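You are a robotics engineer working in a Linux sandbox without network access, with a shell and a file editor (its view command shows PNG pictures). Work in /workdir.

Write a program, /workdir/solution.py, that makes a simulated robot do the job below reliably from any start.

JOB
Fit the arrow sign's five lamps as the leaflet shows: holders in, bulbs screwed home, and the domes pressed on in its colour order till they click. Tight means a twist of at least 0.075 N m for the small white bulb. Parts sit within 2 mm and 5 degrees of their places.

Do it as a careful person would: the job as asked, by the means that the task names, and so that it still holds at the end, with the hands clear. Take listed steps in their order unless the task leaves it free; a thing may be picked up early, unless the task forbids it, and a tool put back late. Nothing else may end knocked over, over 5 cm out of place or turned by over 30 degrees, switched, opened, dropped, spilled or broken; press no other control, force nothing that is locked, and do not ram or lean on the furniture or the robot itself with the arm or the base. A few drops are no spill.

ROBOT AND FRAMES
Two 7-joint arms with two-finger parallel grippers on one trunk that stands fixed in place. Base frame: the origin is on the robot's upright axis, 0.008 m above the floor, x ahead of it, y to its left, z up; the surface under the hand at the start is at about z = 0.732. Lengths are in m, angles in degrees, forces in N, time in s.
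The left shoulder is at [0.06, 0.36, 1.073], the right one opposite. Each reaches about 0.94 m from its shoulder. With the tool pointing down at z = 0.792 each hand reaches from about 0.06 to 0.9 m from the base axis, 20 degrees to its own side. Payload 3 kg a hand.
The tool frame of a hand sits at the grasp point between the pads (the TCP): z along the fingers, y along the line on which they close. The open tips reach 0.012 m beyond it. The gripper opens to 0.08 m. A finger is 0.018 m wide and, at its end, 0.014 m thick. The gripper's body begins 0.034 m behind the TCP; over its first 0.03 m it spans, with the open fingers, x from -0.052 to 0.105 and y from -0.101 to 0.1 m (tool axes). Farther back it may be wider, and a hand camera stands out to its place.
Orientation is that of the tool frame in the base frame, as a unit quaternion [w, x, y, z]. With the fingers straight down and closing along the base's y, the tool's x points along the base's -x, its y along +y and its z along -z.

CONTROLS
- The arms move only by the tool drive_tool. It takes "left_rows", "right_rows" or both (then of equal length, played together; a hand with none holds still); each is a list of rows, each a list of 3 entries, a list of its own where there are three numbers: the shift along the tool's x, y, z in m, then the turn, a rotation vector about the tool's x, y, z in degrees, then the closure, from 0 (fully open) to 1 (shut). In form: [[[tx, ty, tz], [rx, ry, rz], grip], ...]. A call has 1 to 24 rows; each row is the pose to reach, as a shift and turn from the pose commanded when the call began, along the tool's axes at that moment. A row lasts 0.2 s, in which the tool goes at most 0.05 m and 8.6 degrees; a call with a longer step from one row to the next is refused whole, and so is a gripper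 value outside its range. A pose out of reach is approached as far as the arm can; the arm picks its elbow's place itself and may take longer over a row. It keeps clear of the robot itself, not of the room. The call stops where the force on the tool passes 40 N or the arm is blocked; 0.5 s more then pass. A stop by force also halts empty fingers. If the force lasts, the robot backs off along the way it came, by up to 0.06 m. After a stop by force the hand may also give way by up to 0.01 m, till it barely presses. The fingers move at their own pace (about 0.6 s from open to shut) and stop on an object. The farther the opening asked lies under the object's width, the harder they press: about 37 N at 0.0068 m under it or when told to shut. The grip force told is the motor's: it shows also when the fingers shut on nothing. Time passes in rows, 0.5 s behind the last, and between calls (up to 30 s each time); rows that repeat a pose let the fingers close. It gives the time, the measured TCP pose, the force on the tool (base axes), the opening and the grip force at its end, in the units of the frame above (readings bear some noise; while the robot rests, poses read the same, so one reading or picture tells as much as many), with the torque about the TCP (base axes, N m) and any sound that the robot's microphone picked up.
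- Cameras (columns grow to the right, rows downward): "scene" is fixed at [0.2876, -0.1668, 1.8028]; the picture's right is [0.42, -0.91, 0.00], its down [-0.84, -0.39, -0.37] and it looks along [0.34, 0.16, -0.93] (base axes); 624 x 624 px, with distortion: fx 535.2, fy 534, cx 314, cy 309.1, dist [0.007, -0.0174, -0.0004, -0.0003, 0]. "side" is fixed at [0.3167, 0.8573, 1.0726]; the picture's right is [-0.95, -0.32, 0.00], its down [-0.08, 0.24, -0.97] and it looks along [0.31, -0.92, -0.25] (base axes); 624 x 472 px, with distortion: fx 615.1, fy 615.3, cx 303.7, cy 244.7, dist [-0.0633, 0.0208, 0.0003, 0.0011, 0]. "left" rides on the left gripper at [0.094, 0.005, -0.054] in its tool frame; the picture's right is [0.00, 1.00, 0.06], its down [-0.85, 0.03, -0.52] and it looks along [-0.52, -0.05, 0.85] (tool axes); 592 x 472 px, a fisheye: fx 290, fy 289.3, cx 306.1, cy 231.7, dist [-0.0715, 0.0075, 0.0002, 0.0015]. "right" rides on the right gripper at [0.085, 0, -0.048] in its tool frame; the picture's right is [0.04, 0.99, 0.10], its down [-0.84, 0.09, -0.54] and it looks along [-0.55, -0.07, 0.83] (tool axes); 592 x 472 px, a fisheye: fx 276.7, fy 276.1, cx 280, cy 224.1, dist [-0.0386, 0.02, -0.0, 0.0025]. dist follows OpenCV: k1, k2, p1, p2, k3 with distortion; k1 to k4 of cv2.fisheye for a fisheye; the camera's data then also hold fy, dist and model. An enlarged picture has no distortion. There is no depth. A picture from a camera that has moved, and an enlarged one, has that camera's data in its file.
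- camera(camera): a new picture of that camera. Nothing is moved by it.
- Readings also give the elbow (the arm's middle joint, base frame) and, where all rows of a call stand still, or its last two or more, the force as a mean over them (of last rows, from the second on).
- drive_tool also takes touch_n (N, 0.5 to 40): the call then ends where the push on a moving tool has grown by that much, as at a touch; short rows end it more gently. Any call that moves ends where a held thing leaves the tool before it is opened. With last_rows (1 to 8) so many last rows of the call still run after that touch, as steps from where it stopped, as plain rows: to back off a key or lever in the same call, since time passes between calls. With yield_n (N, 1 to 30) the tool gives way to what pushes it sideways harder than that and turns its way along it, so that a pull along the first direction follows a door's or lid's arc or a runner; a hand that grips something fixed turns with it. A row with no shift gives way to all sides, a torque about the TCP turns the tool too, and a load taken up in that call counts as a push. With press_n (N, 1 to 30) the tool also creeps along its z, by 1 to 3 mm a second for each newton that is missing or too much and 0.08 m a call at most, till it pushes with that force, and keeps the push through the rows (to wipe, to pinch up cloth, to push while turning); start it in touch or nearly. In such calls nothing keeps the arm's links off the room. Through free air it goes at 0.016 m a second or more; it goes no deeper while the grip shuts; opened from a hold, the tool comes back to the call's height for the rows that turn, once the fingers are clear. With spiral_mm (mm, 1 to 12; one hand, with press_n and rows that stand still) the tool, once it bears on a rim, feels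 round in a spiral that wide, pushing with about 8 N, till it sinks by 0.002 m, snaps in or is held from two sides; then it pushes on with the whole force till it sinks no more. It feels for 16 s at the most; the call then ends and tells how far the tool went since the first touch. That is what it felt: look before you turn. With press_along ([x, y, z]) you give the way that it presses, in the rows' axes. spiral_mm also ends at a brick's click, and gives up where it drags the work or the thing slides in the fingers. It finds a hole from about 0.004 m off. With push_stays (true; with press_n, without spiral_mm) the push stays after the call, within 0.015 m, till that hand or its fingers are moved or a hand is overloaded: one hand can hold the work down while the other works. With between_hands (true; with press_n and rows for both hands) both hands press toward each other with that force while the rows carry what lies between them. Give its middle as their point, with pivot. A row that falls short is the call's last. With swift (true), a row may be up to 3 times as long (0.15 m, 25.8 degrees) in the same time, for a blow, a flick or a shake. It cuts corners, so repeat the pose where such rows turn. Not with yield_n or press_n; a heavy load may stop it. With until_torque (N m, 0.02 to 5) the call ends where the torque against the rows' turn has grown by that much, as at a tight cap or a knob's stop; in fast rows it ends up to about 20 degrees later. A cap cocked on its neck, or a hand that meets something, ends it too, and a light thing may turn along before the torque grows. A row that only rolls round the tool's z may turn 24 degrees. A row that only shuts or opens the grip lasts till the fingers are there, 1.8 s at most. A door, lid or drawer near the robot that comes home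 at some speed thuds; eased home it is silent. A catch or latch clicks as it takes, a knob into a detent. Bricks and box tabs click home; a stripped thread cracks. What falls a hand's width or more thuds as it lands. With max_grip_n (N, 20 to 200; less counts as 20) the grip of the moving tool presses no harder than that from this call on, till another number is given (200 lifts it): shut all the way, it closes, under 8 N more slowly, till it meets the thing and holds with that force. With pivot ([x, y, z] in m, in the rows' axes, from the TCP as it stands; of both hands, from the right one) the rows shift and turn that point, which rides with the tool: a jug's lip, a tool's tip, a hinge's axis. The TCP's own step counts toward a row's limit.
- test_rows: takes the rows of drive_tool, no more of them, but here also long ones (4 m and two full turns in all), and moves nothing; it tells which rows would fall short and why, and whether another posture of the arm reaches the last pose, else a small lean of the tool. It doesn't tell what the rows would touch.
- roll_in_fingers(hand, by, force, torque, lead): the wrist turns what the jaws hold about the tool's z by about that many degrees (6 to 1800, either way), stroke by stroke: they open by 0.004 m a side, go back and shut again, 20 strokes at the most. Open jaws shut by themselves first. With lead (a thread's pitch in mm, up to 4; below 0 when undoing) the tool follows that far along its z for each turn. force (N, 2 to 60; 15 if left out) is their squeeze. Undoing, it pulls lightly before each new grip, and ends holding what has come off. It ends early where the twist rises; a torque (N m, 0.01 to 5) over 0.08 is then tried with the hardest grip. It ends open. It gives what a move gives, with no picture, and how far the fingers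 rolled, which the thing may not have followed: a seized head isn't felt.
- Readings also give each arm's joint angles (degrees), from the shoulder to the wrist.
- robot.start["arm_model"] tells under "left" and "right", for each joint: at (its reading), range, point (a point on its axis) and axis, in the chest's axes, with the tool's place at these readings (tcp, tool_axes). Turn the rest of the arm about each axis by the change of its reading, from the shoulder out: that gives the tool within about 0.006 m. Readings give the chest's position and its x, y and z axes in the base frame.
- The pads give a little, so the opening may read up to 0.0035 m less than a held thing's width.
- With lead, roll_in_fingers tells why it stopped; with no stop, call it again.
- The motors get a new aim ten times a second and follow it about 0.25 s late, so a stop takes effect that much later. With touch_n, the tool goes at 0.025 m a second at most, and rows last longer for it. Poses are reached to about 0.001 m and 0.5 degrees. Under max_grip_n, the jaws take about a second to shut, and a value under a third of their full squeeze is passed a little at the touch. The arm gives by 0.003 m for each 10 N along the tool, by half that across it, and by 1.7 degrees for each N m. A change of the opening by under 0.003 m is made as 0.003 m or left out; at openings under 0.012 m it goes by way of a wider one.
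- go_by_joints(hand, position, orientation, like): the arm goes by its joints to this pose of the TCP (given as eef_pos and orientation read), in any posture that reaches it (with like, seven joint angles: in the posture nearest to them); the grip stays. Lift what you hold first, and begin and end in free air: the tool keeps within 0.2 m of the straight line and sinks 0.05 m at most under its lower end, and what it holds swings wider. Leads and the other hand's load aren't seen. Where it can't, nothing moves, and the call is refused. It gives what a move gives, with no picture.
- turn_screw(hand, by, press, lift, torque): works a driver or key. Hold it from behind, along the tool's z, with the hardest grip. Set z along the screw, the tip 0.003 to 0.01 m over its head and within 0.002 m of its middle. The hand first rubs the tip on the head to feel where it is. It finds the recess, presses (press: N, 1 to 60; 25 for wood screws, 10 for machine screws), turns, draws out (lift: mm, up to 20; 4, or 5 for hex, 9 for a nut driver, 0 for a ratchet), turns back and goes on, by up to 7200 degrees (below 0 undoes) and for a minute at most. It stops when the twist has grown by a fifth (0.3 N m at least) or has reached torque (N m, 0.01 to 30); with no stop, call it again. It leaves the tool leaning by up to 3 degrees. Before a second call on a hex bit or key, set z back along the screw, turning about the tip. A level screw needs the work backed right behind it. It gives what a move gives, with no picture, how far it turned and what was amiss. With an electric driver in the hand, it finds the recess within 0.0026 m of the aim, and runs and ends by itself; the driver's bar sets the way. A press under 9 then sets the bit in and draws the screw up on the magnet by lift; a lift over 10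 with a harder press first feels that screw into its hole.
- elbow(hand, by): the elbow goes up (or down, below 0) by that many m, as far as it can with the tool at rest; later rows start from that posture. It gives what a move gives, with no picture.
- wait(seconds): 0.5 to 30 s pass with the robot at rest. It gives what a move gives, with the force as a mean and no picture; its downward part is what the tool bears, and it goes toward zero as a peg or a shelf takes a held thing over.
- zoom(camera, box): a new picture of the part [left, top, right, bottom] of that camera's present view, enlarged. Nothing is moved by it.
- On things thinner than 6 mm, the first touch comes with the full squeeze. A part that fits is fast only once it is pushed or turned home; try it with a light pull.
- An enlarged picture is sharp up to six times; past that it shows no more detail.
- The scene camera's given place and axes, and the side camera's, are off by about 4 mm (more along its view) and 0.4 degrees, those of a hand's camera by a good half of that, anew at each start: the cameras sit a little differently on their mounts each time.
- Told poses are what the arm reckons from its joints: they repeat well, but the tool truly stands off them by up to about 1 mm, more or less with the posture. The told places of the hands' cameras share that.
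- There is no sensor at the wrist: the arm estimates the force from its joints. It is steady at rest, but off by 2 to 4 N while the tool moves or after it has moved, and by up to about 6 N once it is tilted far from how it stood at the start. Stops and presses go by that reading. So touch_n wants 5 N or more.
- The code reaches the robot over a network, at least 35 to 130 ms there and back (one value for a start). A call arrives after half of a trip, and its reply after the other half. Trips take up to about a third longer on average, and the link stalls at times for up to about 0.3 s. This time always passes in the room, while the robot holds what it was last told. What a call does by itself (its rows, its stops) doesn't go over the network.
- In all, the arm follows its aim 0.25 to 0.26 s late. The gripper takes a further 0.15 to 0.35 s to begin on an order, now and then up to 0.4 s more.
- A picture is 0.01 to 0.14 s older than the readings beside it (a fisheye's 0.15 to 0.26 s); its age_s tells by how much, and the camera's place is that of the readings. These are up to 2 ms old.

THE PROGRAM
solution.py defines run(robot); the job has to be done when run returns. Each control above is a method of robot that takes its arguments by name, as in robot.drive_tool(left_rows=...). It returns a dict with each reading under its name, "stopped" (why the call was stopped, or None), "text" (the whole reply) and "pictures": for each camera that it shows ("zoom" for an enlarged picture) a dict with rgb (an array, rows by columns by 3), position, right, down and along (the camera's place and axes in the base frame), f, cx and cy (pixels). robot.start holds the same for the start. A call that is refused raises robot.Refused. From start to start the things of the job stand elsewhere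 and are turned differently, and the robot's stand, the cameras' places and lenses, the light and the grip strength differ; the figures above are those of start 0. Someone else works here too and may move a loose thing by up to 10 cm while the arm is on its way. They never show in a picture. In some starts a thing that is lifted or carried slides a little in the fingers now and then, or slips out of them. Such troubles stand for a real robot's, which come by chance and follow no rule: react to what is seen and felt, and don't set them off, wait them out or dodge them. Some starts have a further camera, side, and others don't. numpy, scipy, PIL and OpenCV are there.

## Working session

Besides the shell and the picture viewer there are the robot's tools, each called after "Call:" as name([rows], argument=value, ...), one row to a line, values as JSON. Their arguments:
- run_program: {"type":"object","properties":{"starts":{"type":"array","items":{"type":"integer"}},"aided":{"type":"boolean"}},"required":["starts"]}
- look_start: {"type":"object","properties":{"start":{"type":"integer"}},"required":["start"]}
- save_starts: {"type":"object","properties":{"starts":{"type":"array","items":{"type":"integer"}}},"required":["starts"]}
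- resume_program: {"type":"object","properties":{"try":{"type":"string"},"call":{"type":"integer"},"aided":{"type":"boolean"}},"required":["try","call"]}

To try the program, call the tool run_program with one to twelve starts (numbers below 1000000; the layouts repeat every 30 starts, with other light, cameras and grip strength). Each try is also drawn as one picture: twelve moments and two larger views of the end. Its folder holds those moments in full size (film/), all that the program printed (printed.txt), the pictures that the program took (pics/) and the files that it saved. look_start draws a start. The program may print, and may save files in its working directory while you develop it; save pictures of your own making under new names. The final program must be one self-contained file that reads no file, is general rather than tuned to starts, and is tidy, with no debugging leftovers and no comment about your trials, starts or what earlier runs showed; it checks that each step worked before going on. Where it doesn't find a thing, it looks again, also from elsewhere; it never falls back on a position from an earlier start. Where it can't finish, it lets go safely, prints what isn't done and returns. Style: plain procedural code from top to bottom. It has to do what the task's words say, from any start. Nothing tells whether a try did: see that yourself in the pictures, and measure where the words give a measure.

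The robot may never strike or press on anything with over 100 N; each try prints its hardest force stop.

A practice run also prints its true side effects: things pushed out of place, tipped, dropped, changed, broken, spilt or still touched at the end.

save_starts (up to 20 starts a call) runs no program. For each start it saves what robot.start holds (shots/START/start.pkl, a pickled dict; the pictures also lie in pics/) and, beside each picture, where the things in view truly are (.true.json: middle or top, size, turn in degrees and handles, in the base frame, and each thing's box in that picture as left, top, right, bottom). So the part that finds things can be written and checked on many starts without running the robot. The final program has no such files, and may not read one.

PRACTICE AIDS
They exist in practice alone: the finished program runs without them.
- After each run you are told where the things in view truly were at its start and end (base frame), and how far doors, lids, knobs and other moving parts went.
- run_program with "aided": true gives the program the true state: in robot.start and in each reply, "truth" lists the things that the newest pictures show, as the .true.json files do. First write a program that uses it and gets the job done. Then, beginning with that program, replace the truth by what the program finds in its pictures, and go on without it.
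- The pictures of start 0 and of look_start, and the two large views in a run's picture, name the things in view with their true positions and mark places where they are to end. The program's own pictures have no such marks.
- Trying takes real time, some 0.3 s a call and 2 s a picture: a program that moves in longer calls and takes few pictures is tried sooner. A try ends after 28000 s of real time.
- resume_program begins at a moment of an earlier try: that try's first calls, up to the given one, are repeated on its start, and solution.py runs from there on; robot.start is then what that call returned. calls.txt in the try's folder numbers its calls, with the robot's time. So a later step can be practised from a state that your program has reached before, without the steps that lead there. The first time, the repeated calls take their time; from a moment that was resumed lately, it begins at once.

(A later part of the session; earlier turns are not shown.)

```bash
cd /workdir && cat src/l_fit.py src/z_run.py dev/log.py; cat dev/lib.py dev/show.py dev/stats.py
```

```text
# ---------------------------------------------------------------- fitting the parts

# Heights of a part's foot over the sign's face: where it first can meet something, once it has entered, and at home.
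ENTRY = {"holder": 6.3 * MM, "bulb": 20.3 * MM, "dome": 48 * MM}
ENTERED = {"holder": -5 * MM, "bulb": 14.3 * MM, "dome": 3.8 * MM}
HOME = {"holder": -9.3 * MM, "bulb": 7 * MM, "dome": 0.0}
THREAD_PITCH = 2.8
TIGHT = 0.11
WORKING_YAW = -12


def seat_pose(seat, height=0.0):
    return bench["sign"] @ shift((SEATS[seat] + Z * height) * bench["size"])


def fitters_of(seat):
    """The hands that reach a seat with the fingers straight down."""
    stretches = {hand: stretch(hand, tool_pose(seat_pose(seat, 0.015)[:3, 3], 0)) for hand in HANDS}
    return [hand for hand in HANDS if stretches[hand] <= max(ARM_LENGTH - 0.025, min(stretches.values()))]


def seat_outline(view, seat, screens):
    """Points round a seat where light gives way to dark: at the face's edge and into the rings."""
    below = on_sign(-Z)
    lines = [outline(view, [], [(on_sign(SIGN_FACE), below, 1)], screens, 2 * MM)]
    for centre in SEATS[max(seat - 1, 0):seat + 2]:
        mouth, floor = on_sign(RING_MOUTH + centre), on_sign(RING_FLOOR + centre)
        lines.append(outline(view, [], [(mouth, below, 1)], screens, MM))
        on_floor = outline(view, [], [(floor, below, 1)], screens, MM)
        lines.append([values[covered(view, [mouth], on_floor[1], -2)] for values in on_floor])
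    points, pixels, normals = (np.concatenate(values) for values in zip(*lines))
    near = np.linalg.norm(points - seat_pose(seat)[:3, 3], axis=1) < 0.085
    return points[near], pixels[near], normals[near]


def seat_offset(view, seat, axes, screens):
    """How far a view shows a seat from where it is thought to be, along the first two axes."""
    place = seat_pose(seat)[:3, 3]
    points, _, normals = seat_outline(view, seat, view["hands"] + screens)
    weights = 1 / (1 + np.sum((points - place) ** 2, axis=1) / 0.04 ** 2)
    offsets = grid(7 * MM, 41) @ axes.T
    scores = edge_match(view, "face", place, project(view, points + offsets[:, None]), normals, weights)
    if scores.max() < 0.45:
        raise RuntimeError(f"seat {seat + 1} is not seen")
    moved = offsets[np.argmax(scores - 0.004 * np.linalg.norm(offsets, axis=1) / MM)] @ axes[:, :2]
    for span in (0.7 * MM, 0.5 * MM):
        there = points + axes[:, :2] @ moved
        planes, gaps, clear = find_edges(view, there, project(view, there), normals, span, mark(view, "face"))
        moved += solve(planes @ axes[:, :2], gaps, weights * clear / MM ** 2, span, moved, np.full(2, 3 * MM))
    note("seat score", scores.max(), len(points))
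    return axes[:, :2] @ moved


def seated_parts():
    """The parts that are in their seats, posed as the sign now stands."""
    seated = [part for part in bench["parts"] if part["seat"] is not None]
    for part in seated:
        part["pose"] = seat_pose(part["seat"], HOME[part["kind"]])
    return seated


def seat_views(hand, seat, part):
    """Views of a part at a seat from both hands, tied to each other by what they show of the sign."""
    middle = (seat_pose(seat)[:3, 3] + middle_of(part)) / 2
    screens = [solid for thing in seated_parts() + [part] for solid in solids_of(thing)]
    radius = max(0.07, np.linalg.norm(middle_of(part) - middle) + 0.04)
    own, second = look(hand, middle, radius), look(OTHER[hand], middle, radius)
    bench["sign"] = shift(seat_offset(own, seat, np.eye(3), screens)) @ bench["sign"]
    second["told"] = shift(-seat_offset(second, seat, eye(second)[:3, :3], screens)) @ second["told"]
    return [own, second]


def take_posts(hand, seat, pose):
    """Bring a hand to a pose over a seat, and the other hand's camera to where it sees the seat from the side."""
    watcher, place = OTHER[hand], seat_pose(seat)[:3, 3]
    if np.linalg.norm((pose - rig["aim"][hand])[:2, 3]) < 0.025:
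        go(hand, pose)
    else:
        stand_aside(watcher, place[1])
        travel(hand, pose)
    post = viewpoint(watcher, place, -52 * SIDE[watcher], 0.38, 0.17)
    if np.linalg.norm((post - rig["aim"][watcher])[:3, 3]) > 0.015:
        travel(watcher, post)


def over_seat(hand, seat, height):
    """The tool's pose that holds its part upright over a seat, square to it, with the foot at a height."""
    part = in_hand(hand)
    turns = range(0, 360, 90 if part["kind"] == "holder" else 1)
    poses = [seat_pose(seat, height) @ turn(Z * yaw) @ inverse(part["grip"]) for yaw in turns]
    near = np.linalg.norm((poses[0] - rig["aim"][hand])[:2, 3]) < 0.02
    wanted = rig["aim"][hand] if near else tool_pose([0, 0, 0], WORKING_YAW * SIDE[hand])
    return max(poses, key=lambda pose: pose[:3, 1] @ wanted[:3, 1])


def line_up(hand, seat):
    """Hold the part just over its seat, and correct its place by what both cameras show."""
    height = ENTRY[in_hand(hand)["kind"]] + 0.02
    place = seat_pose(seat)[:3, 3]
    take_posts(hand, seat, over_seat(hand, seat, height))
    for _ in range(3):
        part = refit_held(hand, seat_views(hand, seat, in_hand(hand)), relief(place, seated_parts()))
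        if angle_between(-Z, part["grip"][:3, 2]) > 12 or part["grip"][2, 3] > HEAD[part["kind"]] + 7 * MM:
            raise RuntimeError(f"the {part['kind']} sits askew in the {hand} hand")
        error = np.linalg.norm((part["pose"] - seat_pose(seat))[:2, 3])
        if error < 2.5 * MM and angle_between(Z, part["pose"][:3, 2]) < 4:
            return
        go(hand, over_seat(hand, seat, height))


def foot_height(hand):
    return (in_hand(hand)["pose"] - bench["sign"])[2, 3] / bench["size"]


def press(hand, force, rows, **options):
    """Push straight down."""
    drive(hand, [rig["aim"][hand]] * rows, press_n=force, press_along=(-rig["aim"][hand][2, :3]).tolist(), **options)


def put_in(hand, seat):
    """Lower the part into its seat, feeling round for the opening if it lands on the rim."""
    kind = in_hand(hand)["kind"]
    for spiral in (2, 2, 3):
        line_up(hand, seat)
        rig["clicks"] = 0
        go(hand, over_seat(hand, seat, ENTRY[kind] + 3 * MM), step=0.01)
        lag = (rig["aim"][hand] - measured(hand))[:3, 3] * [1, 1, 0]
        move(hand, *(shift(0.6 * lag) @ over_seat(hand, seat, height) for height in (ENTRY[kind], HOME[kind] - 2 * MM)),
             step=1.5 * MM, touch_n=6)
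        if foot_height(hand) > ENTERED[kind]:
            press(hand, 10, 10, spiral_mm=spiral)
        note("entered " + kind, foot_height(hand) / MM, lag / MM)
        if foot_height(hand) < ENTERED[kind]:
            part, rig["held"][hand] = dict(in_hand(hand), seat=seat, hand=hand, fast=False, checks=0), None
            bench["parts"].append(part)
            return part
        go(hand, shift(Z * 0.01) @ rig["aim"][hand], step=5 * MM)
    raise RuntimeError(f"the {kind} does not go into its seat")


def twist(hand, by, **options):
    """Roll what is between the jaws, following its thread. Returns the robot's report."""
    reply = call("roll_in_fingers", hand=hand, by=by, force=15, lead=np.sign(by) * THREAD_PITCH * bench["size"], **options)
    rig["aim"][hand] = measured(hand)
    rig["closure"][hand] = float(np.clip(1 - opening(hand) / FULL_OPENING, 0, 1))
    return reply["text"]


def press_holder(hand, part):
    press(hand, 20, 6)
    part["fast"] = True
    let_go(hand)


def screw_bulb(hand, part):
    """Start the thread with a turn about the seat's axis, then centre the hand and roll the bulb tight."""
    head = seat_pose(part["seat"], HOME["bulb"] + HEAD["bulb"] + 3.5 * MM)[:3, 3]
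    drive(hand, [about(head, -Z * angle) @ rig["aim"][hand] for angle in range(0, 71, 7)], press_n=5, until_torque=TIGHT)
    let_go(hand)
    go(hand, tool_pose(head, yaw_and_lean(rig["aim"][hand])[0]))
    part["fast"] = any("rose to the torque" in twist(hand, 900, torque=TIGHT) for _ in range(2))


def press_dome(hand, part):
    for force in (20, 25, 30):
        press(hand, force, 8)
        part["fast"] = rig["clicks"] > 0
        if part["fast"]:
            break
    let_go(hand)


def seen_in_seat(part):
    """The part as both cameras show it in its seat, with the hand lifted off it."""
    hand, seat = part["hand"], part["seat"]
    above = tool_pose(seat_pose(seat, HOME[part["kind"]] + HEAD[part["kind"]] + 0.06)[:3, 3], WORKING_YAW * SIDE[hand])
    go(hand, at_least(rig["aim"][hand], above[2, 3]), step=0.015)
    take_posts(hand, seat, above)
    views = seat_views(hand, seat, part)
    ground = relief(middle_of(part), [other for other in seated_parts() if other is not part])
    raised = best_match([part], np.outer(np.arange(-2, 12, 0.3), Z * MM), views, ground)[1] or part
    seen = fit(raised, views, ground, np.array([MM, MM, 2 * MM, 3, 3, 3]), spans=(2, 1.5, 1, 0.7, 0.5))
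    note("seated", part["kind"], (middle_of(seen) - middle_of(part)) / MM, angle_between(Z, seen["pose"][:3, 2]), support(seen, views, ground), _true(part))
    if (support(seen, views, ground) or 0) < 0.4:
        forget(part)
        raise RuntimeError(f"the {part['kind']} has left its seat")
    return seen


def check_seated(part):
    seen = seen_in_seat(part)
    home = middle_of(seen)[2] - middle_of(part)[2] < 1.5 * MM and angle_between(Z, seen["pose"][:3, 2]) < 4.5
    part["checks"] += 1
    if not (home and part["fast"]):
        if part["checks"] < 3:
            raise RuntimeError(f"the {part['kind']} is not home yet")
        bench["doubts"].append(f"the {part['kind']} of lamp {part['seat'] + 1} does not seem to be home")


def take_again(part):
    """Grip a part that is not home in its seat. A bulb is first undone by a turn, as its thread may be crossed."""
    hand, seen = part["hand"], seen_in_seat(part)
    reach_for_head(hand, dict(seen, pose=levelled(seen)))
    if part["kind"] == "bulb":
        twist(hand, -360)
        let_go(hand)
        go(hand, tool_pose(head_pose(seen, rig["aim"][hand])[:3, 3], WORKING_YAW * SIDE[hand]))
    set_jaws(hand, 0, SQUEEZE[part["kind"]])


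# ---------------------------------------------------------------- the job

def take(colour, seat):
    """Get a part of the colour by its head into a hand that reaches the seat. Returns that hand."""
    for _ in range(6):
        look_for_lost()
        wanted, fitters = [part for part in loose_parts() if part["colour"] == colour], fitters_of(seat)
        if not wanted:
            bench["searches"] += 1
            if bench["searches"] > 6:
                raise LookupError(f"no {colour} {KINDS[colour]} is to be found")
            look_everywhere(bench["searches"])
            continue
        grip = best_grip(wanted, fitters)
        if not grip or grip["cost"] > 9:
            in_the_way = [part for part in loose_parts() if part["colour"] != colour
                          and any(np.linalg.norm(middle_of(part) - middle_of(one)) < 0.11 for one in wanted)]
            clearing = best_grip(in_the_way, [])
            if clearing:
                grip, fitters = clearing, []
        if not grip:
            raise LookupError(f"no {colour} {KINDS[colour]} lies where a hand can take it")
        grip = pick_up(grip, fitters)
        if grip["use"] != "carry":
            return grip["hand"] if grip["use"] == "head" else hand_over(grip["hand"])
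        set_down(grip["hand"])
    raise RuntimeError(f"no good grip on a {colour} {KINDS[colour]}")


def recover():
    """After a mishap: lift both hands clear, note what has slipped out, and put down what is still held."""
    for hand in sorted(HANDS, key=lambda name: rig["held"][name] is not None):
        here = rig["aim"][hand] = measured(hand)
        if rig["held"][hand] and opening(hand) < 6 * MM:
            rig["held"][hand] = None
            bench["lost"].append(here[:3, 3])
        if not rig["held"][hand] and rig["closure"][hand] == 1:
            let_go(hand)
        back = here @ shift(-Z * 0.04)
        move(hand, back, aloft(back), step=0.02)
    for hand in HANDS:
        if rig["held"][hand]:
            set_down(hand)


def fit_part(colour, seat):
    """Fit one part. After a mishap, go on from wherever the part then is."""
    fasten = {"holder": press_holder, "bulb": screw_bulb, "dome": press_dome}[KINDS[colour]]
    for attempt in range(12):
        try:
            if attempt:
                recover()
            part = next((part for part in seated_parts() if (part["colour"], part["seat"]) == (colour, seat)), None)
            if part:
                take_again(part)
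            else:
                part = put_in(take(colour, seat), seat)
            fasten(part["hand"], part)
            check_seated(part)
            return
        except (RuntimeError, rig["robot"].Refused) as mishap:
            print(f"Lamp {seat + 1}: {mishap}")
    raise LookupError(f"the {KINDS[colour]} of lamp {seat + 1} could not be fitted")


def withdraw():
    """Put down anything that is still held and take both hands clear."""
    try:
        recover()
        for hand in sorted(HANDS, key=lambda name: -SIDE[name] * rig["aim"][name][1, 3]):
            stand_aside(hand, 0)
    except (RuntimeError, rig["robot"].Refused) as mishap:
        print("While withdrawing:", mishap)


def run(robot):
    set_up(robot)
    to_do = [f"{kind} {seat + 1}" for kind in SHAPES for seat in range(5)]
    try:
        survey()
        bench["needed"] = ["black"] * 5 + ["white"] * 5 + read_leaflet()
        for step, colour in enumerate(bench["needed"]):
            fit_part(colour, step % 5)
            to_do.pop(0)
    except (LookupError, RuntimeError, robot.Refused) as reason:
        bench["doubts"].append(f"{reason}; still to fit: {', '.join(to_do)}")
    if "table" in bench:
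        withdraw()
    print("Not done: " + "; ".join(bench["doubts"]) if bench["doubts"] else "All five lamps are fitted.")
import pickle, time, sys
_mv = make_view
_n = [0, 0]
def make_view(hand, picture):
    v = _mv(hand, picture)
    f = sys._getframe(1); names = []
    while f is not None and f.f_code.co_name != 'run' and len(names) < 3:
        if f.f_code.co_name not in ('look', 'wrapped'): names.append(f.f_code.co_name)
        f = f.f_back
    v['id'] = _n[0]
    pickle.dump(dict(v, rgb=cv2.imencode('.png', v['rgb'])[1], cam=hand, tag='<'.join(names), truth=rig.get('truth'), call=_n[1], err=dict(rig['mount_error']), bench=pickle.dumps((bench, rig['held'], {h: measured(h) for h in HANDS}))), open(f'p{_n[0]:03d}.pkl', 'wb'))
    _n[0] += 1
    return v
_call = call
def call(control, **a):
    r = _call(control, **a); _n[1] += 1
    if 'truth' in r: rig['truth'] = r['truth']
    if 'left_eef_pos' in r:
        h = a.get('hand') or ('left' if 'left_rows' in a else 'right')
        ex = [l for l in r['text'].split('\n') if not l.startswith(('time_s', 'left_', 'right_', 'chest', 'left joints allow', 'right joints allow'))]
        o = {k: (np.round(v, 2).tolist() if not isinstance(v, str) else v) for k, v in a.items() if not k.endswith('rows') and k != 'hand'}
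        rig['last']=h
        with open('moves.txt', 'a') as f:
            print(f"[{_n[1]}] t={r['time_s']} {h[0]} {o or ''} p={r[h+'_eef_pos']} F={r[h+'_contact_force']} w={r[h+'_width']} g={r[h+'_finger_force']} q={[round(a) for a in r[h+'_joint angles']]}", *ex, file=f)
    return r
np.set_printoptions(precision=1, suppress=True, linewidth=200)
_t0 = time.time()
def note(*a):
    a = [round(float(x), 2) if isinstance(x, (float, np.floating)) else x for x in a]
    for n in ('moves.txt', 'notes.txt'):
        with open(n, 'a') as f: print(f'#{_n[1]} p{_n[0]}', *a, file=f)
def _true(part):
    T = [t for t in rig.get('truth') or [] if part['kind'] in t['name']]
    if not T: return ''
    t = min(T, key=lambda t: np.linalg.norm(middle_of(part) - t['centre']))
    return f"err {(middle_of(part) - t['centre']) / MM} tilt {angle_between(Z, part['pose'][:3, 2]):.0f}/{t['tilt']}"
def _wrap(name, before=None, after=None):
    f = globals()[name]
    def wrapped(*a, **k):
        if before: note(name, *before(*a, **k))
        try: r = f(*a, **k)
        except Exception as e:
            if not getattr(e, 'noted', 0): e.noted = 1; note('!!', name, repr(e))
            raise
        if after: note(name + ':', *after(r, *a, **k))
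        return r
    globals()[name] = wrapped
_g = lambda g: (g['hand'], g['part']['colour'], g['use'], g['cost'], 'at', g['pose'][:3, 3] / MM, 'w', g['width'] / MM, g['opening'] / MM, 'yaw', *yaw_and_lean(g['pose']))
_wrap('pick_up', lambda g, f: _g(g), lambda r, g, f: _g(r) + ('got', opening(r['hand']) / MM))
_wrap('close_on', lambda h, p, w: (_true(p),))
_wrap('refit_held', lambda h, *a: (rig['held'][h]['grip'][:3, 3] / MM, 57.3 * rig['held'][h]['grip'][:3, 2]), lambda r, h, v, g: (r['grip'][:3, 3] / MM, 57.3 * r['grip'][:3, 2], _true(r), *[support(r, [w], g) for w in v]))
_wrap('seat_offset', None, lambda r, *a: (r / MM,))
def _save(c, s):
    pickle.dump((bench, {k: v for k, v in rig.items() if k != 'robot'}), open(f'state{_n[1]:04d}.pk', 'wb'))
    return '=======', c, s, 'real', round(time.time() - _t0), 'sim', rig['reply']['time_s']
_wrap('fit_part', _save)
_wrap('survey', lambda: (pickle.dump(rig['robot'].start, open('start.pk', 'wb')),), lambda r: (len(bench['parts']), 'size', 100 * bench['size'], bench['sign'][:3, 3] / MM, [t['centre'] for t in rig['robot'].start.get('truth', []) if 'sign' in t['name']]))
_wrap('calibrate', None, lambda r, *a: (r, *[np.r_[e[:3, 3] / MM, turn_of(e)] for e in rig['mount_error'].values()]))
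_wrap('read_leaflet', None, lambda r: (r, bench['leaflet'] / MM))
_wrap('forget', lambda p: (p['colour'], middle_of(p) / MM, _true(p)))
for _k in ('set_down', 'hand_over', 'recover', 'look_everywhere'): _wrap(_k, lambda *a: a)
for _k in ('line_up', 'put_in', 'press_holder', 'screw_bulb', 'press_dome', 'check_seated', 'take', 'take_again'): _wrap(_k)
_x = lambda t: [l for l in t.split('\n') if not l.startswith(('time_s', 'left_', 'right_', 'chest', 'left joints allow', 'right joints allow'))]
_wrap('press', lambda h, *a, **k: (*a, k, measured(h)[:3, 3] / MM), lambda r, h, *a, **k: (measured(h)[:3, 3] / MM, *_x(rig['reply']['text'])))
_wrap('twist', lambda h, *a, **k: (measured(h)[:3, 3] / MM,), lambda r, h, *a, **k: (measured(h)[:3, 3] / MM, *_x(r)))
import sys,glob,pickle,json,os
sys.path.insert(0,'/workdir')
from sheet import sheet
exec(''.join(open(f).read() for f in sorted(glob.glob('/workdir/src/*.py'))))
class FakeRobot: pass
def load_views(d):
    V=[]
    for f in sorted(glob.glob(d+'/p*.pkl')):
        v=View(pickle.load(open(f,'rb')))
        if v['rgb'].ndim<3: v['rgb']=cv2.imdecode(v['rgb'],1)
        V.append(v)
    return V
def load(d):
    r=FakeRobot(); r.start=pickle.load(open(d+'/start.pk','rb')); set_up(r)
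    return r.start,load_views(d)
def draw(view,pts,col=(0,255,255),im=None,k=1):
    if im is None: im=cv2.resize(view['rgb'][...,::-1],None,fx=k,fy=k,interpolation=cv2.INTER_CUBIC)
    for p in project(view,pts):
        if abs(p).max()<5000: cv2.circle(im,tuple(np.round(((p+.5)*k-.5)*8).astype(int)),6,col,-1,cv2.LINE_AA,3)
    return im
np.set_printoptions(precision=2,suppress=True,linewidth=200)
def truth_of(st,V):
    T=list(st['truth'])
    return [t for t in T if 'shirt' not in t['name']]
def crop(v,p,g,size=260):
    pts,px,nn,w=part_outline(v,p,g); c=project(v,middle_of(p)); k=size/(1.5*length_of(p['kind'])*v['f']/apply(inverse(eye(v)),middle_of(p))[2])
    M=np.array([[k,0,size/2-k*c[0]],[0,k,size/2-k*c[1]]]); im=cv2.warpAffine(v['rgb'][...,::-1].copy(),M,(size,size),flags=cv2.INTER_CUBIC)
    for q,n,ww in zip(px,nn,w):
        e=edge_match(v,p['colour'],middle_of(p),q[None,None],n[None],np.ones(1))[0]
        cv2.circle(im,tuple(np.int32(8*(M@np.r_[q,1]))),7,(0,255,0) if e>.7 else (0,255,255) if e>.3 else (0,0,255),-1,cv2.LINE_AA,3)
    if len(px): cv2.putText(im,f"{v.get('id')}: {edge_match(v,p['colour'],middle_of(p),px[None],nn,w)[0]:.2f} n{len(w)}",(40,14),0,.5,(255,255,255))
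    return im
def hand_solids(view): return placed(view["tool"], both_fingers(PAD + FINGER, view["opening"]) + PALM)
def at(d,k):
    """view k of run d with bench/rig state restored"""
    d=glob.glob(f'/workdir/runs/{d}')[0]
    if rig.get('dir')!=d:
        r=FakeRobot(); r.start=pickle.load(open(d+'/start.pk','rb')); set_up(r); rig['dir']=d
    v=View(pickle.load(open(f'{d}/p{k:03d}.pkl','rb'))); v['rgb']=cv2.imdecode(v['rgb'],1)
    b,rig['held'],v['tools']=pickle.loads(v['bench']); bench.clear(); bench.update(b); rig['mount_error']=v['err']; rig['aim']=dict(v['tools'])
    return v
def note(*a): pass
# show.py run:k[:mode] ...   crop of the held part / part nearest the view's middle, as stored and after the fit
exec(open('/workdir/dev/lib.py').read())
ims=[]
for a in sys.argv[1:]:
    d,k=a.split(':')[:2]; v=at(d,int(k))
    held=[(h,p) for h,p in rig['held'].items() if p]
    if held:
        h,p=held[0]; p['pose']=v['tools'][h]@p['grip']; g=relief(middle_of(p),[]); f=fit(p,[v],g)
    else:
        c=np.array(v['rgb'].shape[1::-1])/2
        p=min(bench['parts'],key=lambda p:np.linalg.norm(project(v,middle_of(p))-c)); g=relief(middle_of(p),others(p)); f=fit_resting(p,[v],g)
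    print(a,v['tag'],p['colour'],support(p,[v],g),support(f,[v],g),(middle_of(f)-middle_of(p))/MM)
    ims+=[cv2.resize(v['rgb'][...,::-1],(380,380)),crop(v,f,g,380)]
sheet(ims,'/workdir/tmp/a.png',4,1)
import sys,glob,re,numpy as np
np.set_printoptions(precision=2,suppress=True,linewidth=200)
L=[l for d in sys.argv[1:] for f in glob.glob(f'/workdir/runs/{d}/notes.txt') for l in [(f.split('/')[-2]+' '+x) for x in open(f)]]
def nums(s): return [float(x) for x in re.findall(r'-?\d+\.?\d*',s)]
def st(name,key,pick):
    R=[]
    for l in L:
        if key in l:
            try: R.append((pick(nums(l.split(key)[1])),' '.join(l.split()[:3])))
            except Exception: pass
    if R:
        R.sort(); v=np.array([r[0] for r in R]); print(f'{name:22s} n={len(v):3d}',np.percentile(v,[0,10,50,90,100]),'|',R[0][1],'|',R[-1][1])
st('seat score','seat score',lambda n:n[0])
st('seat offset','seat_offset:',lambda n:np.linalg.norm(n[:3]))
for k in ('holder','bulb','dome'):
    st(k+' dz','seated '+k,lambda n:n[2]); st(k+' dxy','seated '+k,lambda n:np.hypot(*n[:2])); st(k+' tilt','seated '+k,lambda n:n[3]); st(k+' sup','seated '+k,lambda n:n[4])
    st(k+' entered','entered '+k,lambda n:n[0])
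st('rolled','rolled:',lambda n:n[0])
st('held sup','refit_held:',lambda n:(n[-1]+n[-2])/2); st('held tilt','refit_held:',lambda n:min(abs(n[3]),abs(n[5])))
st('real','real',lambda n:n[0])
print('spirals',sum('spiral' in l for l in L))
for l in L:
    if '!!' in l: print(l[:150].strip())
```

```bash
cd /workdir && grep -n "" runs/016_start28/notes.txt | sed -n 1,110p | cut -c1-200; python3 dev/show.py 016_start28:34 016_start28:35 016_start28:38 016_start28:39
```

```text
1:#0 p0 survey None
2:#38 p18 calibrate: 1.0 [ 2.2 -1.3  2.1  0.3  0.1 -0.1] [-0.1 -0.5 -0.3  0.   0.2  0.1]
3:#38 p18 survey: 15 size 103.0 [ 611.6 -107.2  770.5] [[0.612, -0.108, 0.763]]
4:#43 p20 read_leaflet: ['yellow', 'red', 'blue', 'yellow', 'green'] 243.81
5:#43 p20 fit_part ======= black 0 real 890 sim 57.8
6:#43 p20 pick_up left black head 0.0 at [744.1 267.3 779.4] w 20.6 31.6 yaw -49.65 [ 0. -0.  0.]
7:#50 p22 close_on err [-0.3  0.4  0.4] tilt 0/0
8:#52 p22 pick_up: left black head 0.02 at [744.7 266.4 779.5] w 20.6 31.6 yaw -50.33 [-0.  0.  0.] got 19.8
9:#57 p24 seat score 0.68 202
10:#57 p24 seat_offset: [-0.1 -0.7  0. ]
11:#57 p24 seat score 0.76 311
12:#57 p24 seat_offset: [ 0.4 -0.2  0.3]
13:#57 p24 refit_held [ 0.7  0.  30.3] [  0.1  -0.  -57.3]
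14:#57 p24 refit_held: [ 1.  -0.4 30.3] [  0.3  -0.1 -57.3] err [-1.1  1.3  0.1] tilt 0/0 0.69 0.85
15:#59 p24 entered holder -9.11 [-0.3 -0.   0. ]
16:#59 p24 press 20 6 {} [592.3  63.2 791.5]
17:#60 p24 press: [592.5  63.  791.5]
18:#65 p26 seat score 0.88 260
19:#65 p26 seat_offset: [ 1.1 -0.5  0. ]
20:#65 p26 seat score 0.8 240
21:#65 p26 seat_offset: [-0.2  0.4  0.2]
22:#65 p26 seated holder [ 0.1 -0.1 -0.4] 1.27 0.79 err [0.1 0.4 0.2] tilt 0/0
23:#65 p26 fit_part ======= black 1 real 936 sim 98.2
24:#65 p26 pick_up left black head 0.0 at [590.9 297.7 770.1] w 20.6 31.6 yaw -55.07 [-0.  0.  0.]
25:#73 p28 close_on err [-0.2  0.  -0.8] tilt 0/0
26:#75 p28 pick_up: left black head 0.0 at [591.8 297.  770.3] w 20.6 31.6 yaw -56.45 [-0. -0.  0.] got 19.3
27:#80 p30 seat score 0.75 287
28:#80 p30 seat_offset: [-0.5  1.   0. ]
29:#80 p30 seat score 0.82 340
30:#80 p30 seat_offset: [-0.1  0.2  0.2]
31:#80 p30 refit_held [ 0.3  0.  30.9] [  0.   -0.  -57.3]
32:#80 p30 refit_held: [ 0.4  0.2 30.6] [ -0.6  -0.1 -57.3] err [-0.2  0.1 -0.1] tilt 1/0 0.67 0.79
33:#82 p30 entered holder -9.36 [0.3 0.1 0. ]
34:#82 p30 press 20 6 {} [601.1 -10.8 791.5]
35:#83 p30 press: [601.4 -11.  791.4]
36:#88 p32 seat score 0.86 277
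37:#88 p32 seat_offset: [ 0.5 -0.2  0. ]
38:#88 p32 seat score 0.81 286
39:#88 p32 seat_offset: [-0.4  0.5  0.2]
40:#88 p32 seated holder [ 0.4 -0.1 -0.6] 0.71 0.79 err [-0.  -0.1  0.2] tilt 0/0
41:#88 p32 fit_part ======= black 2 real 986 sim 139.0
42:#88 p32 pick_up left black head 0.01 at [705.5 287.7 778.7] w 20.6 31.6 yaw -48.61 [ 0.7 -1.5  0. ]
43:#96 p34 close_on err [-0.5  0.6  2.2] tilt 2/0
44:#98 p34 pick_up: left black head 0.14 at [705.3 288.2 781.2] w 20.6 31.6 yaw -50.43 [-2.3 -0.8  0. ] got 19.6
45:#103 p36 seat score 0.77 285
46:#103 p36 seat_offset: [-0.2  0.9  0. ]
47:#103 p36 seat score 0.8 329
48:#103 p36 seat_offset: [-0.3  0.6  0.4]
49:#103 p36 refit_held [-0.1  0.  30.5] [ -0.1  -0.  -57.3]
50:#103 p36 refit_held: [-0.4  0.4 32.8] [ -1.1   0.1 -57.3] err [ 0.5  0.7 -0.7] tilt 1/2 0.63 0.77
51:#105 p36 press 10 10 {'spiral_mm': 2} [608.6 -85.7 802.8]
52:#106 p36 press: [607.  -84.4 802.4] the left tool went since the first touch: [-0.0016, 0.001, -0.0004]
53:#106 p36 entered holder -0.93 [-0.3  0.   0. ]
54:#110 p38 seat score 0.81 255
55:#110 p38 seat_offset: [-1.2 -0.2  0. ]
56:#110 p38 seat score 0.78 324
57:#110 p38 seat_offset: [-0.1  0.5  0.4]
58:#110 p38 refit_held [-0.4  0.4 32.8] [ -1.1   0.1 -57.3]
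59:#110 p38 refit_held: [-1.9 -0.  31.7] [  3.3   0.3 -57.2] err [-0.5  0.5  0.1] tilt 4/0 0.41 0.76
60:#113 p40 seat score 0.75 271
61:#113 p40 seat_offset: [-0.1  0.1  0. ]
62:#113 p40 seat score 0.8 327
63:#113 p40 seat_offset: [-0.   0.4  0.4]
64:#113 p40 refit_held [-1.9 -0.  31.7] [  3.3   0.3 -57.2]
65:#113 p40 refit_held: [-1.7  0.2 32.4] [  2.9   0.2 -57.2] err [-0.   0.6  0.1] tilt 1/4 0.46 0.68
66:#116 p42 seat score 0.75 267
67:#116 p42 seat_offset: [0.2 0.1 0. ]
68:#116 p42 seat score 0.8 327
69:#116 p42 seat_offset: [-0.2  0.4  0.3]
70:#116 p42 refit_held [-1.7  0.2 32.4] [  2.9   0.2 -57.2]
71:#116 p42 refit_held: [-1.6  0.3 31.9] [  3.3   0.2 -57.2] err [-0.   0.8  0.1] tilt 0/4 0.47 0.74
72:#119 p42 press 10 10 {'spiral_mm': 2} [607.8 -85.6 802.5]
73:#120 p42 press: [608.8 -86.4 801.4] the left tool went since the first touch: [0.001, -0.0006, -0.0009]
74:#120 p42 entered holder -1.05 [1.4 0.8 0. ]
75:#124 p44 seat score 0.75 262
76:#124 p44 seat_offset: [-0.1  0.4  0. ]
77:#124 p44 seat score 0.8 327
78:#124 p44 seat_offset: [-0.1  0.4  0.4]
79:#124 p44 refit_held [-1.6  0.3 31.9] [  3.3   0.2 -57.2]
80:#124 p44 refit_held: [-0.6 -0.1 31.1] [  0.3   0.3 -57.3] err [-0.6  0.9 -0.3] tilt 3/7 0.47 0.72
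81:#126 p44 press 10 10 {'spiral_mm': 3} [609.  -85.  802.4]
82:#127 p44 press: [605.1 -85.7 801.6] the left tool went since the first touch: [-0.0041, -0.0002, -0.0009] stopped in row 10 (left hand): it sank and bears again, or is held from two sides; the comm
83:#127 p44 entered holder -0.06 [ 0.2 -1.6  0. ]
84:#128 p44 !! put_in RuntimeError('the holder does not go into its seat')
85:#128 p44 recover
86:#130 p44 set_down left
87:#135 p44 pick_up left black head 0.0 at [421.3 -29.4 771.1] w 20.6 31.6 yaw -85.4 [-0.  -0.1  0. ]
88:#142 p46 close_on err [-0.6  0.4 -0.7] tilt 0/0
89:#144 p46 pick_up: left black head 0.01 at [421.4 -29.6 770.4] w 20.6 31.6 yaw -89.99 [-0. -0.  0.] got 19.6
90:#148 p48 seat score 0.79 249
91:#148 p48 seat_offset: [-0.  -0.3  0. ]
92:#148 p48 seat score 0.75 340
93:#148 p48 seat_offset: [-0.2  0.5  0.3]
94:#148 p48 refit_held [-0.3 -0.  30.3] [  0.1   0.  -57.3]
95:#148 p48 refit_held: [-0.4  0.1 30.4] [  0.3  -0.1 -57.3] err [0.3 0.4 0.3] tilt 0/0 0.7 0.9
96:#150 p48 entered holder -9.74 [-0.4  0.3 -0. ]
97:#150 p48 press 20 6 {} [608.3 -85.2 790.9]
98:#151 p48 press: [608.5 -85.3 790.8]
99:#156 p50 seat score 0.87 278
100:#156 p50 seat_offset: [ 0.2 -0.2  0. ]
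101:#156 p50 seat score 0.82 276
102:#156 p50 seat_offset: [-0.4  0.7  0.4]
103:#156 p50 seated holder [ 0.3 -0.2 -0.8] 0.66 0.78 err [-0.3  0.5  0.2] tilt 0/0
104:#156 p50 fit_part ======= black 3 real 1224 sim 290.3
105:#156 p50 pick_up left black head 0.01 at [478.4 108.1 779.3] w 20.6 31.6 yaw -73.98 [-1.3 -1.5  0. ]
106:#164 p52 close_on err [-0.8  0.5  0.3] tilt 1/0
107:#166 p52 pick_up: left black head 0.02 at [479.2 107.6 779.3] w 20.6 31.6 yaw -72.42 [-0.7 -0.1  0. ] got 19.8
108:#171 p54 seat score 0.82 308
109:#171 p54 seat_offset: [-0.2  1.2  0. ]
110:#171 p54 seat score 0.81 343
016_start28:34 seat_views<line_up<put_in black 0.3594720172038738 0.7927418801654073 [ 1.16 -0.12 -2.64]
016_start28:35 seat_views<line_up<put_in black 0.7509388337561664 0.8198307382117832 [-0.59 -0.99 -1.13]
016_start28:38 seat_views<line_up<put_in black 0.4495523784178862 0.7288775283650407 [ 0.49  0.03 -0.95]
016_start28:39 seat_views<line_up<put_in black 0.6727229158668073 0.8242927795165126 [ 0.53  1.22 -0.54]
```

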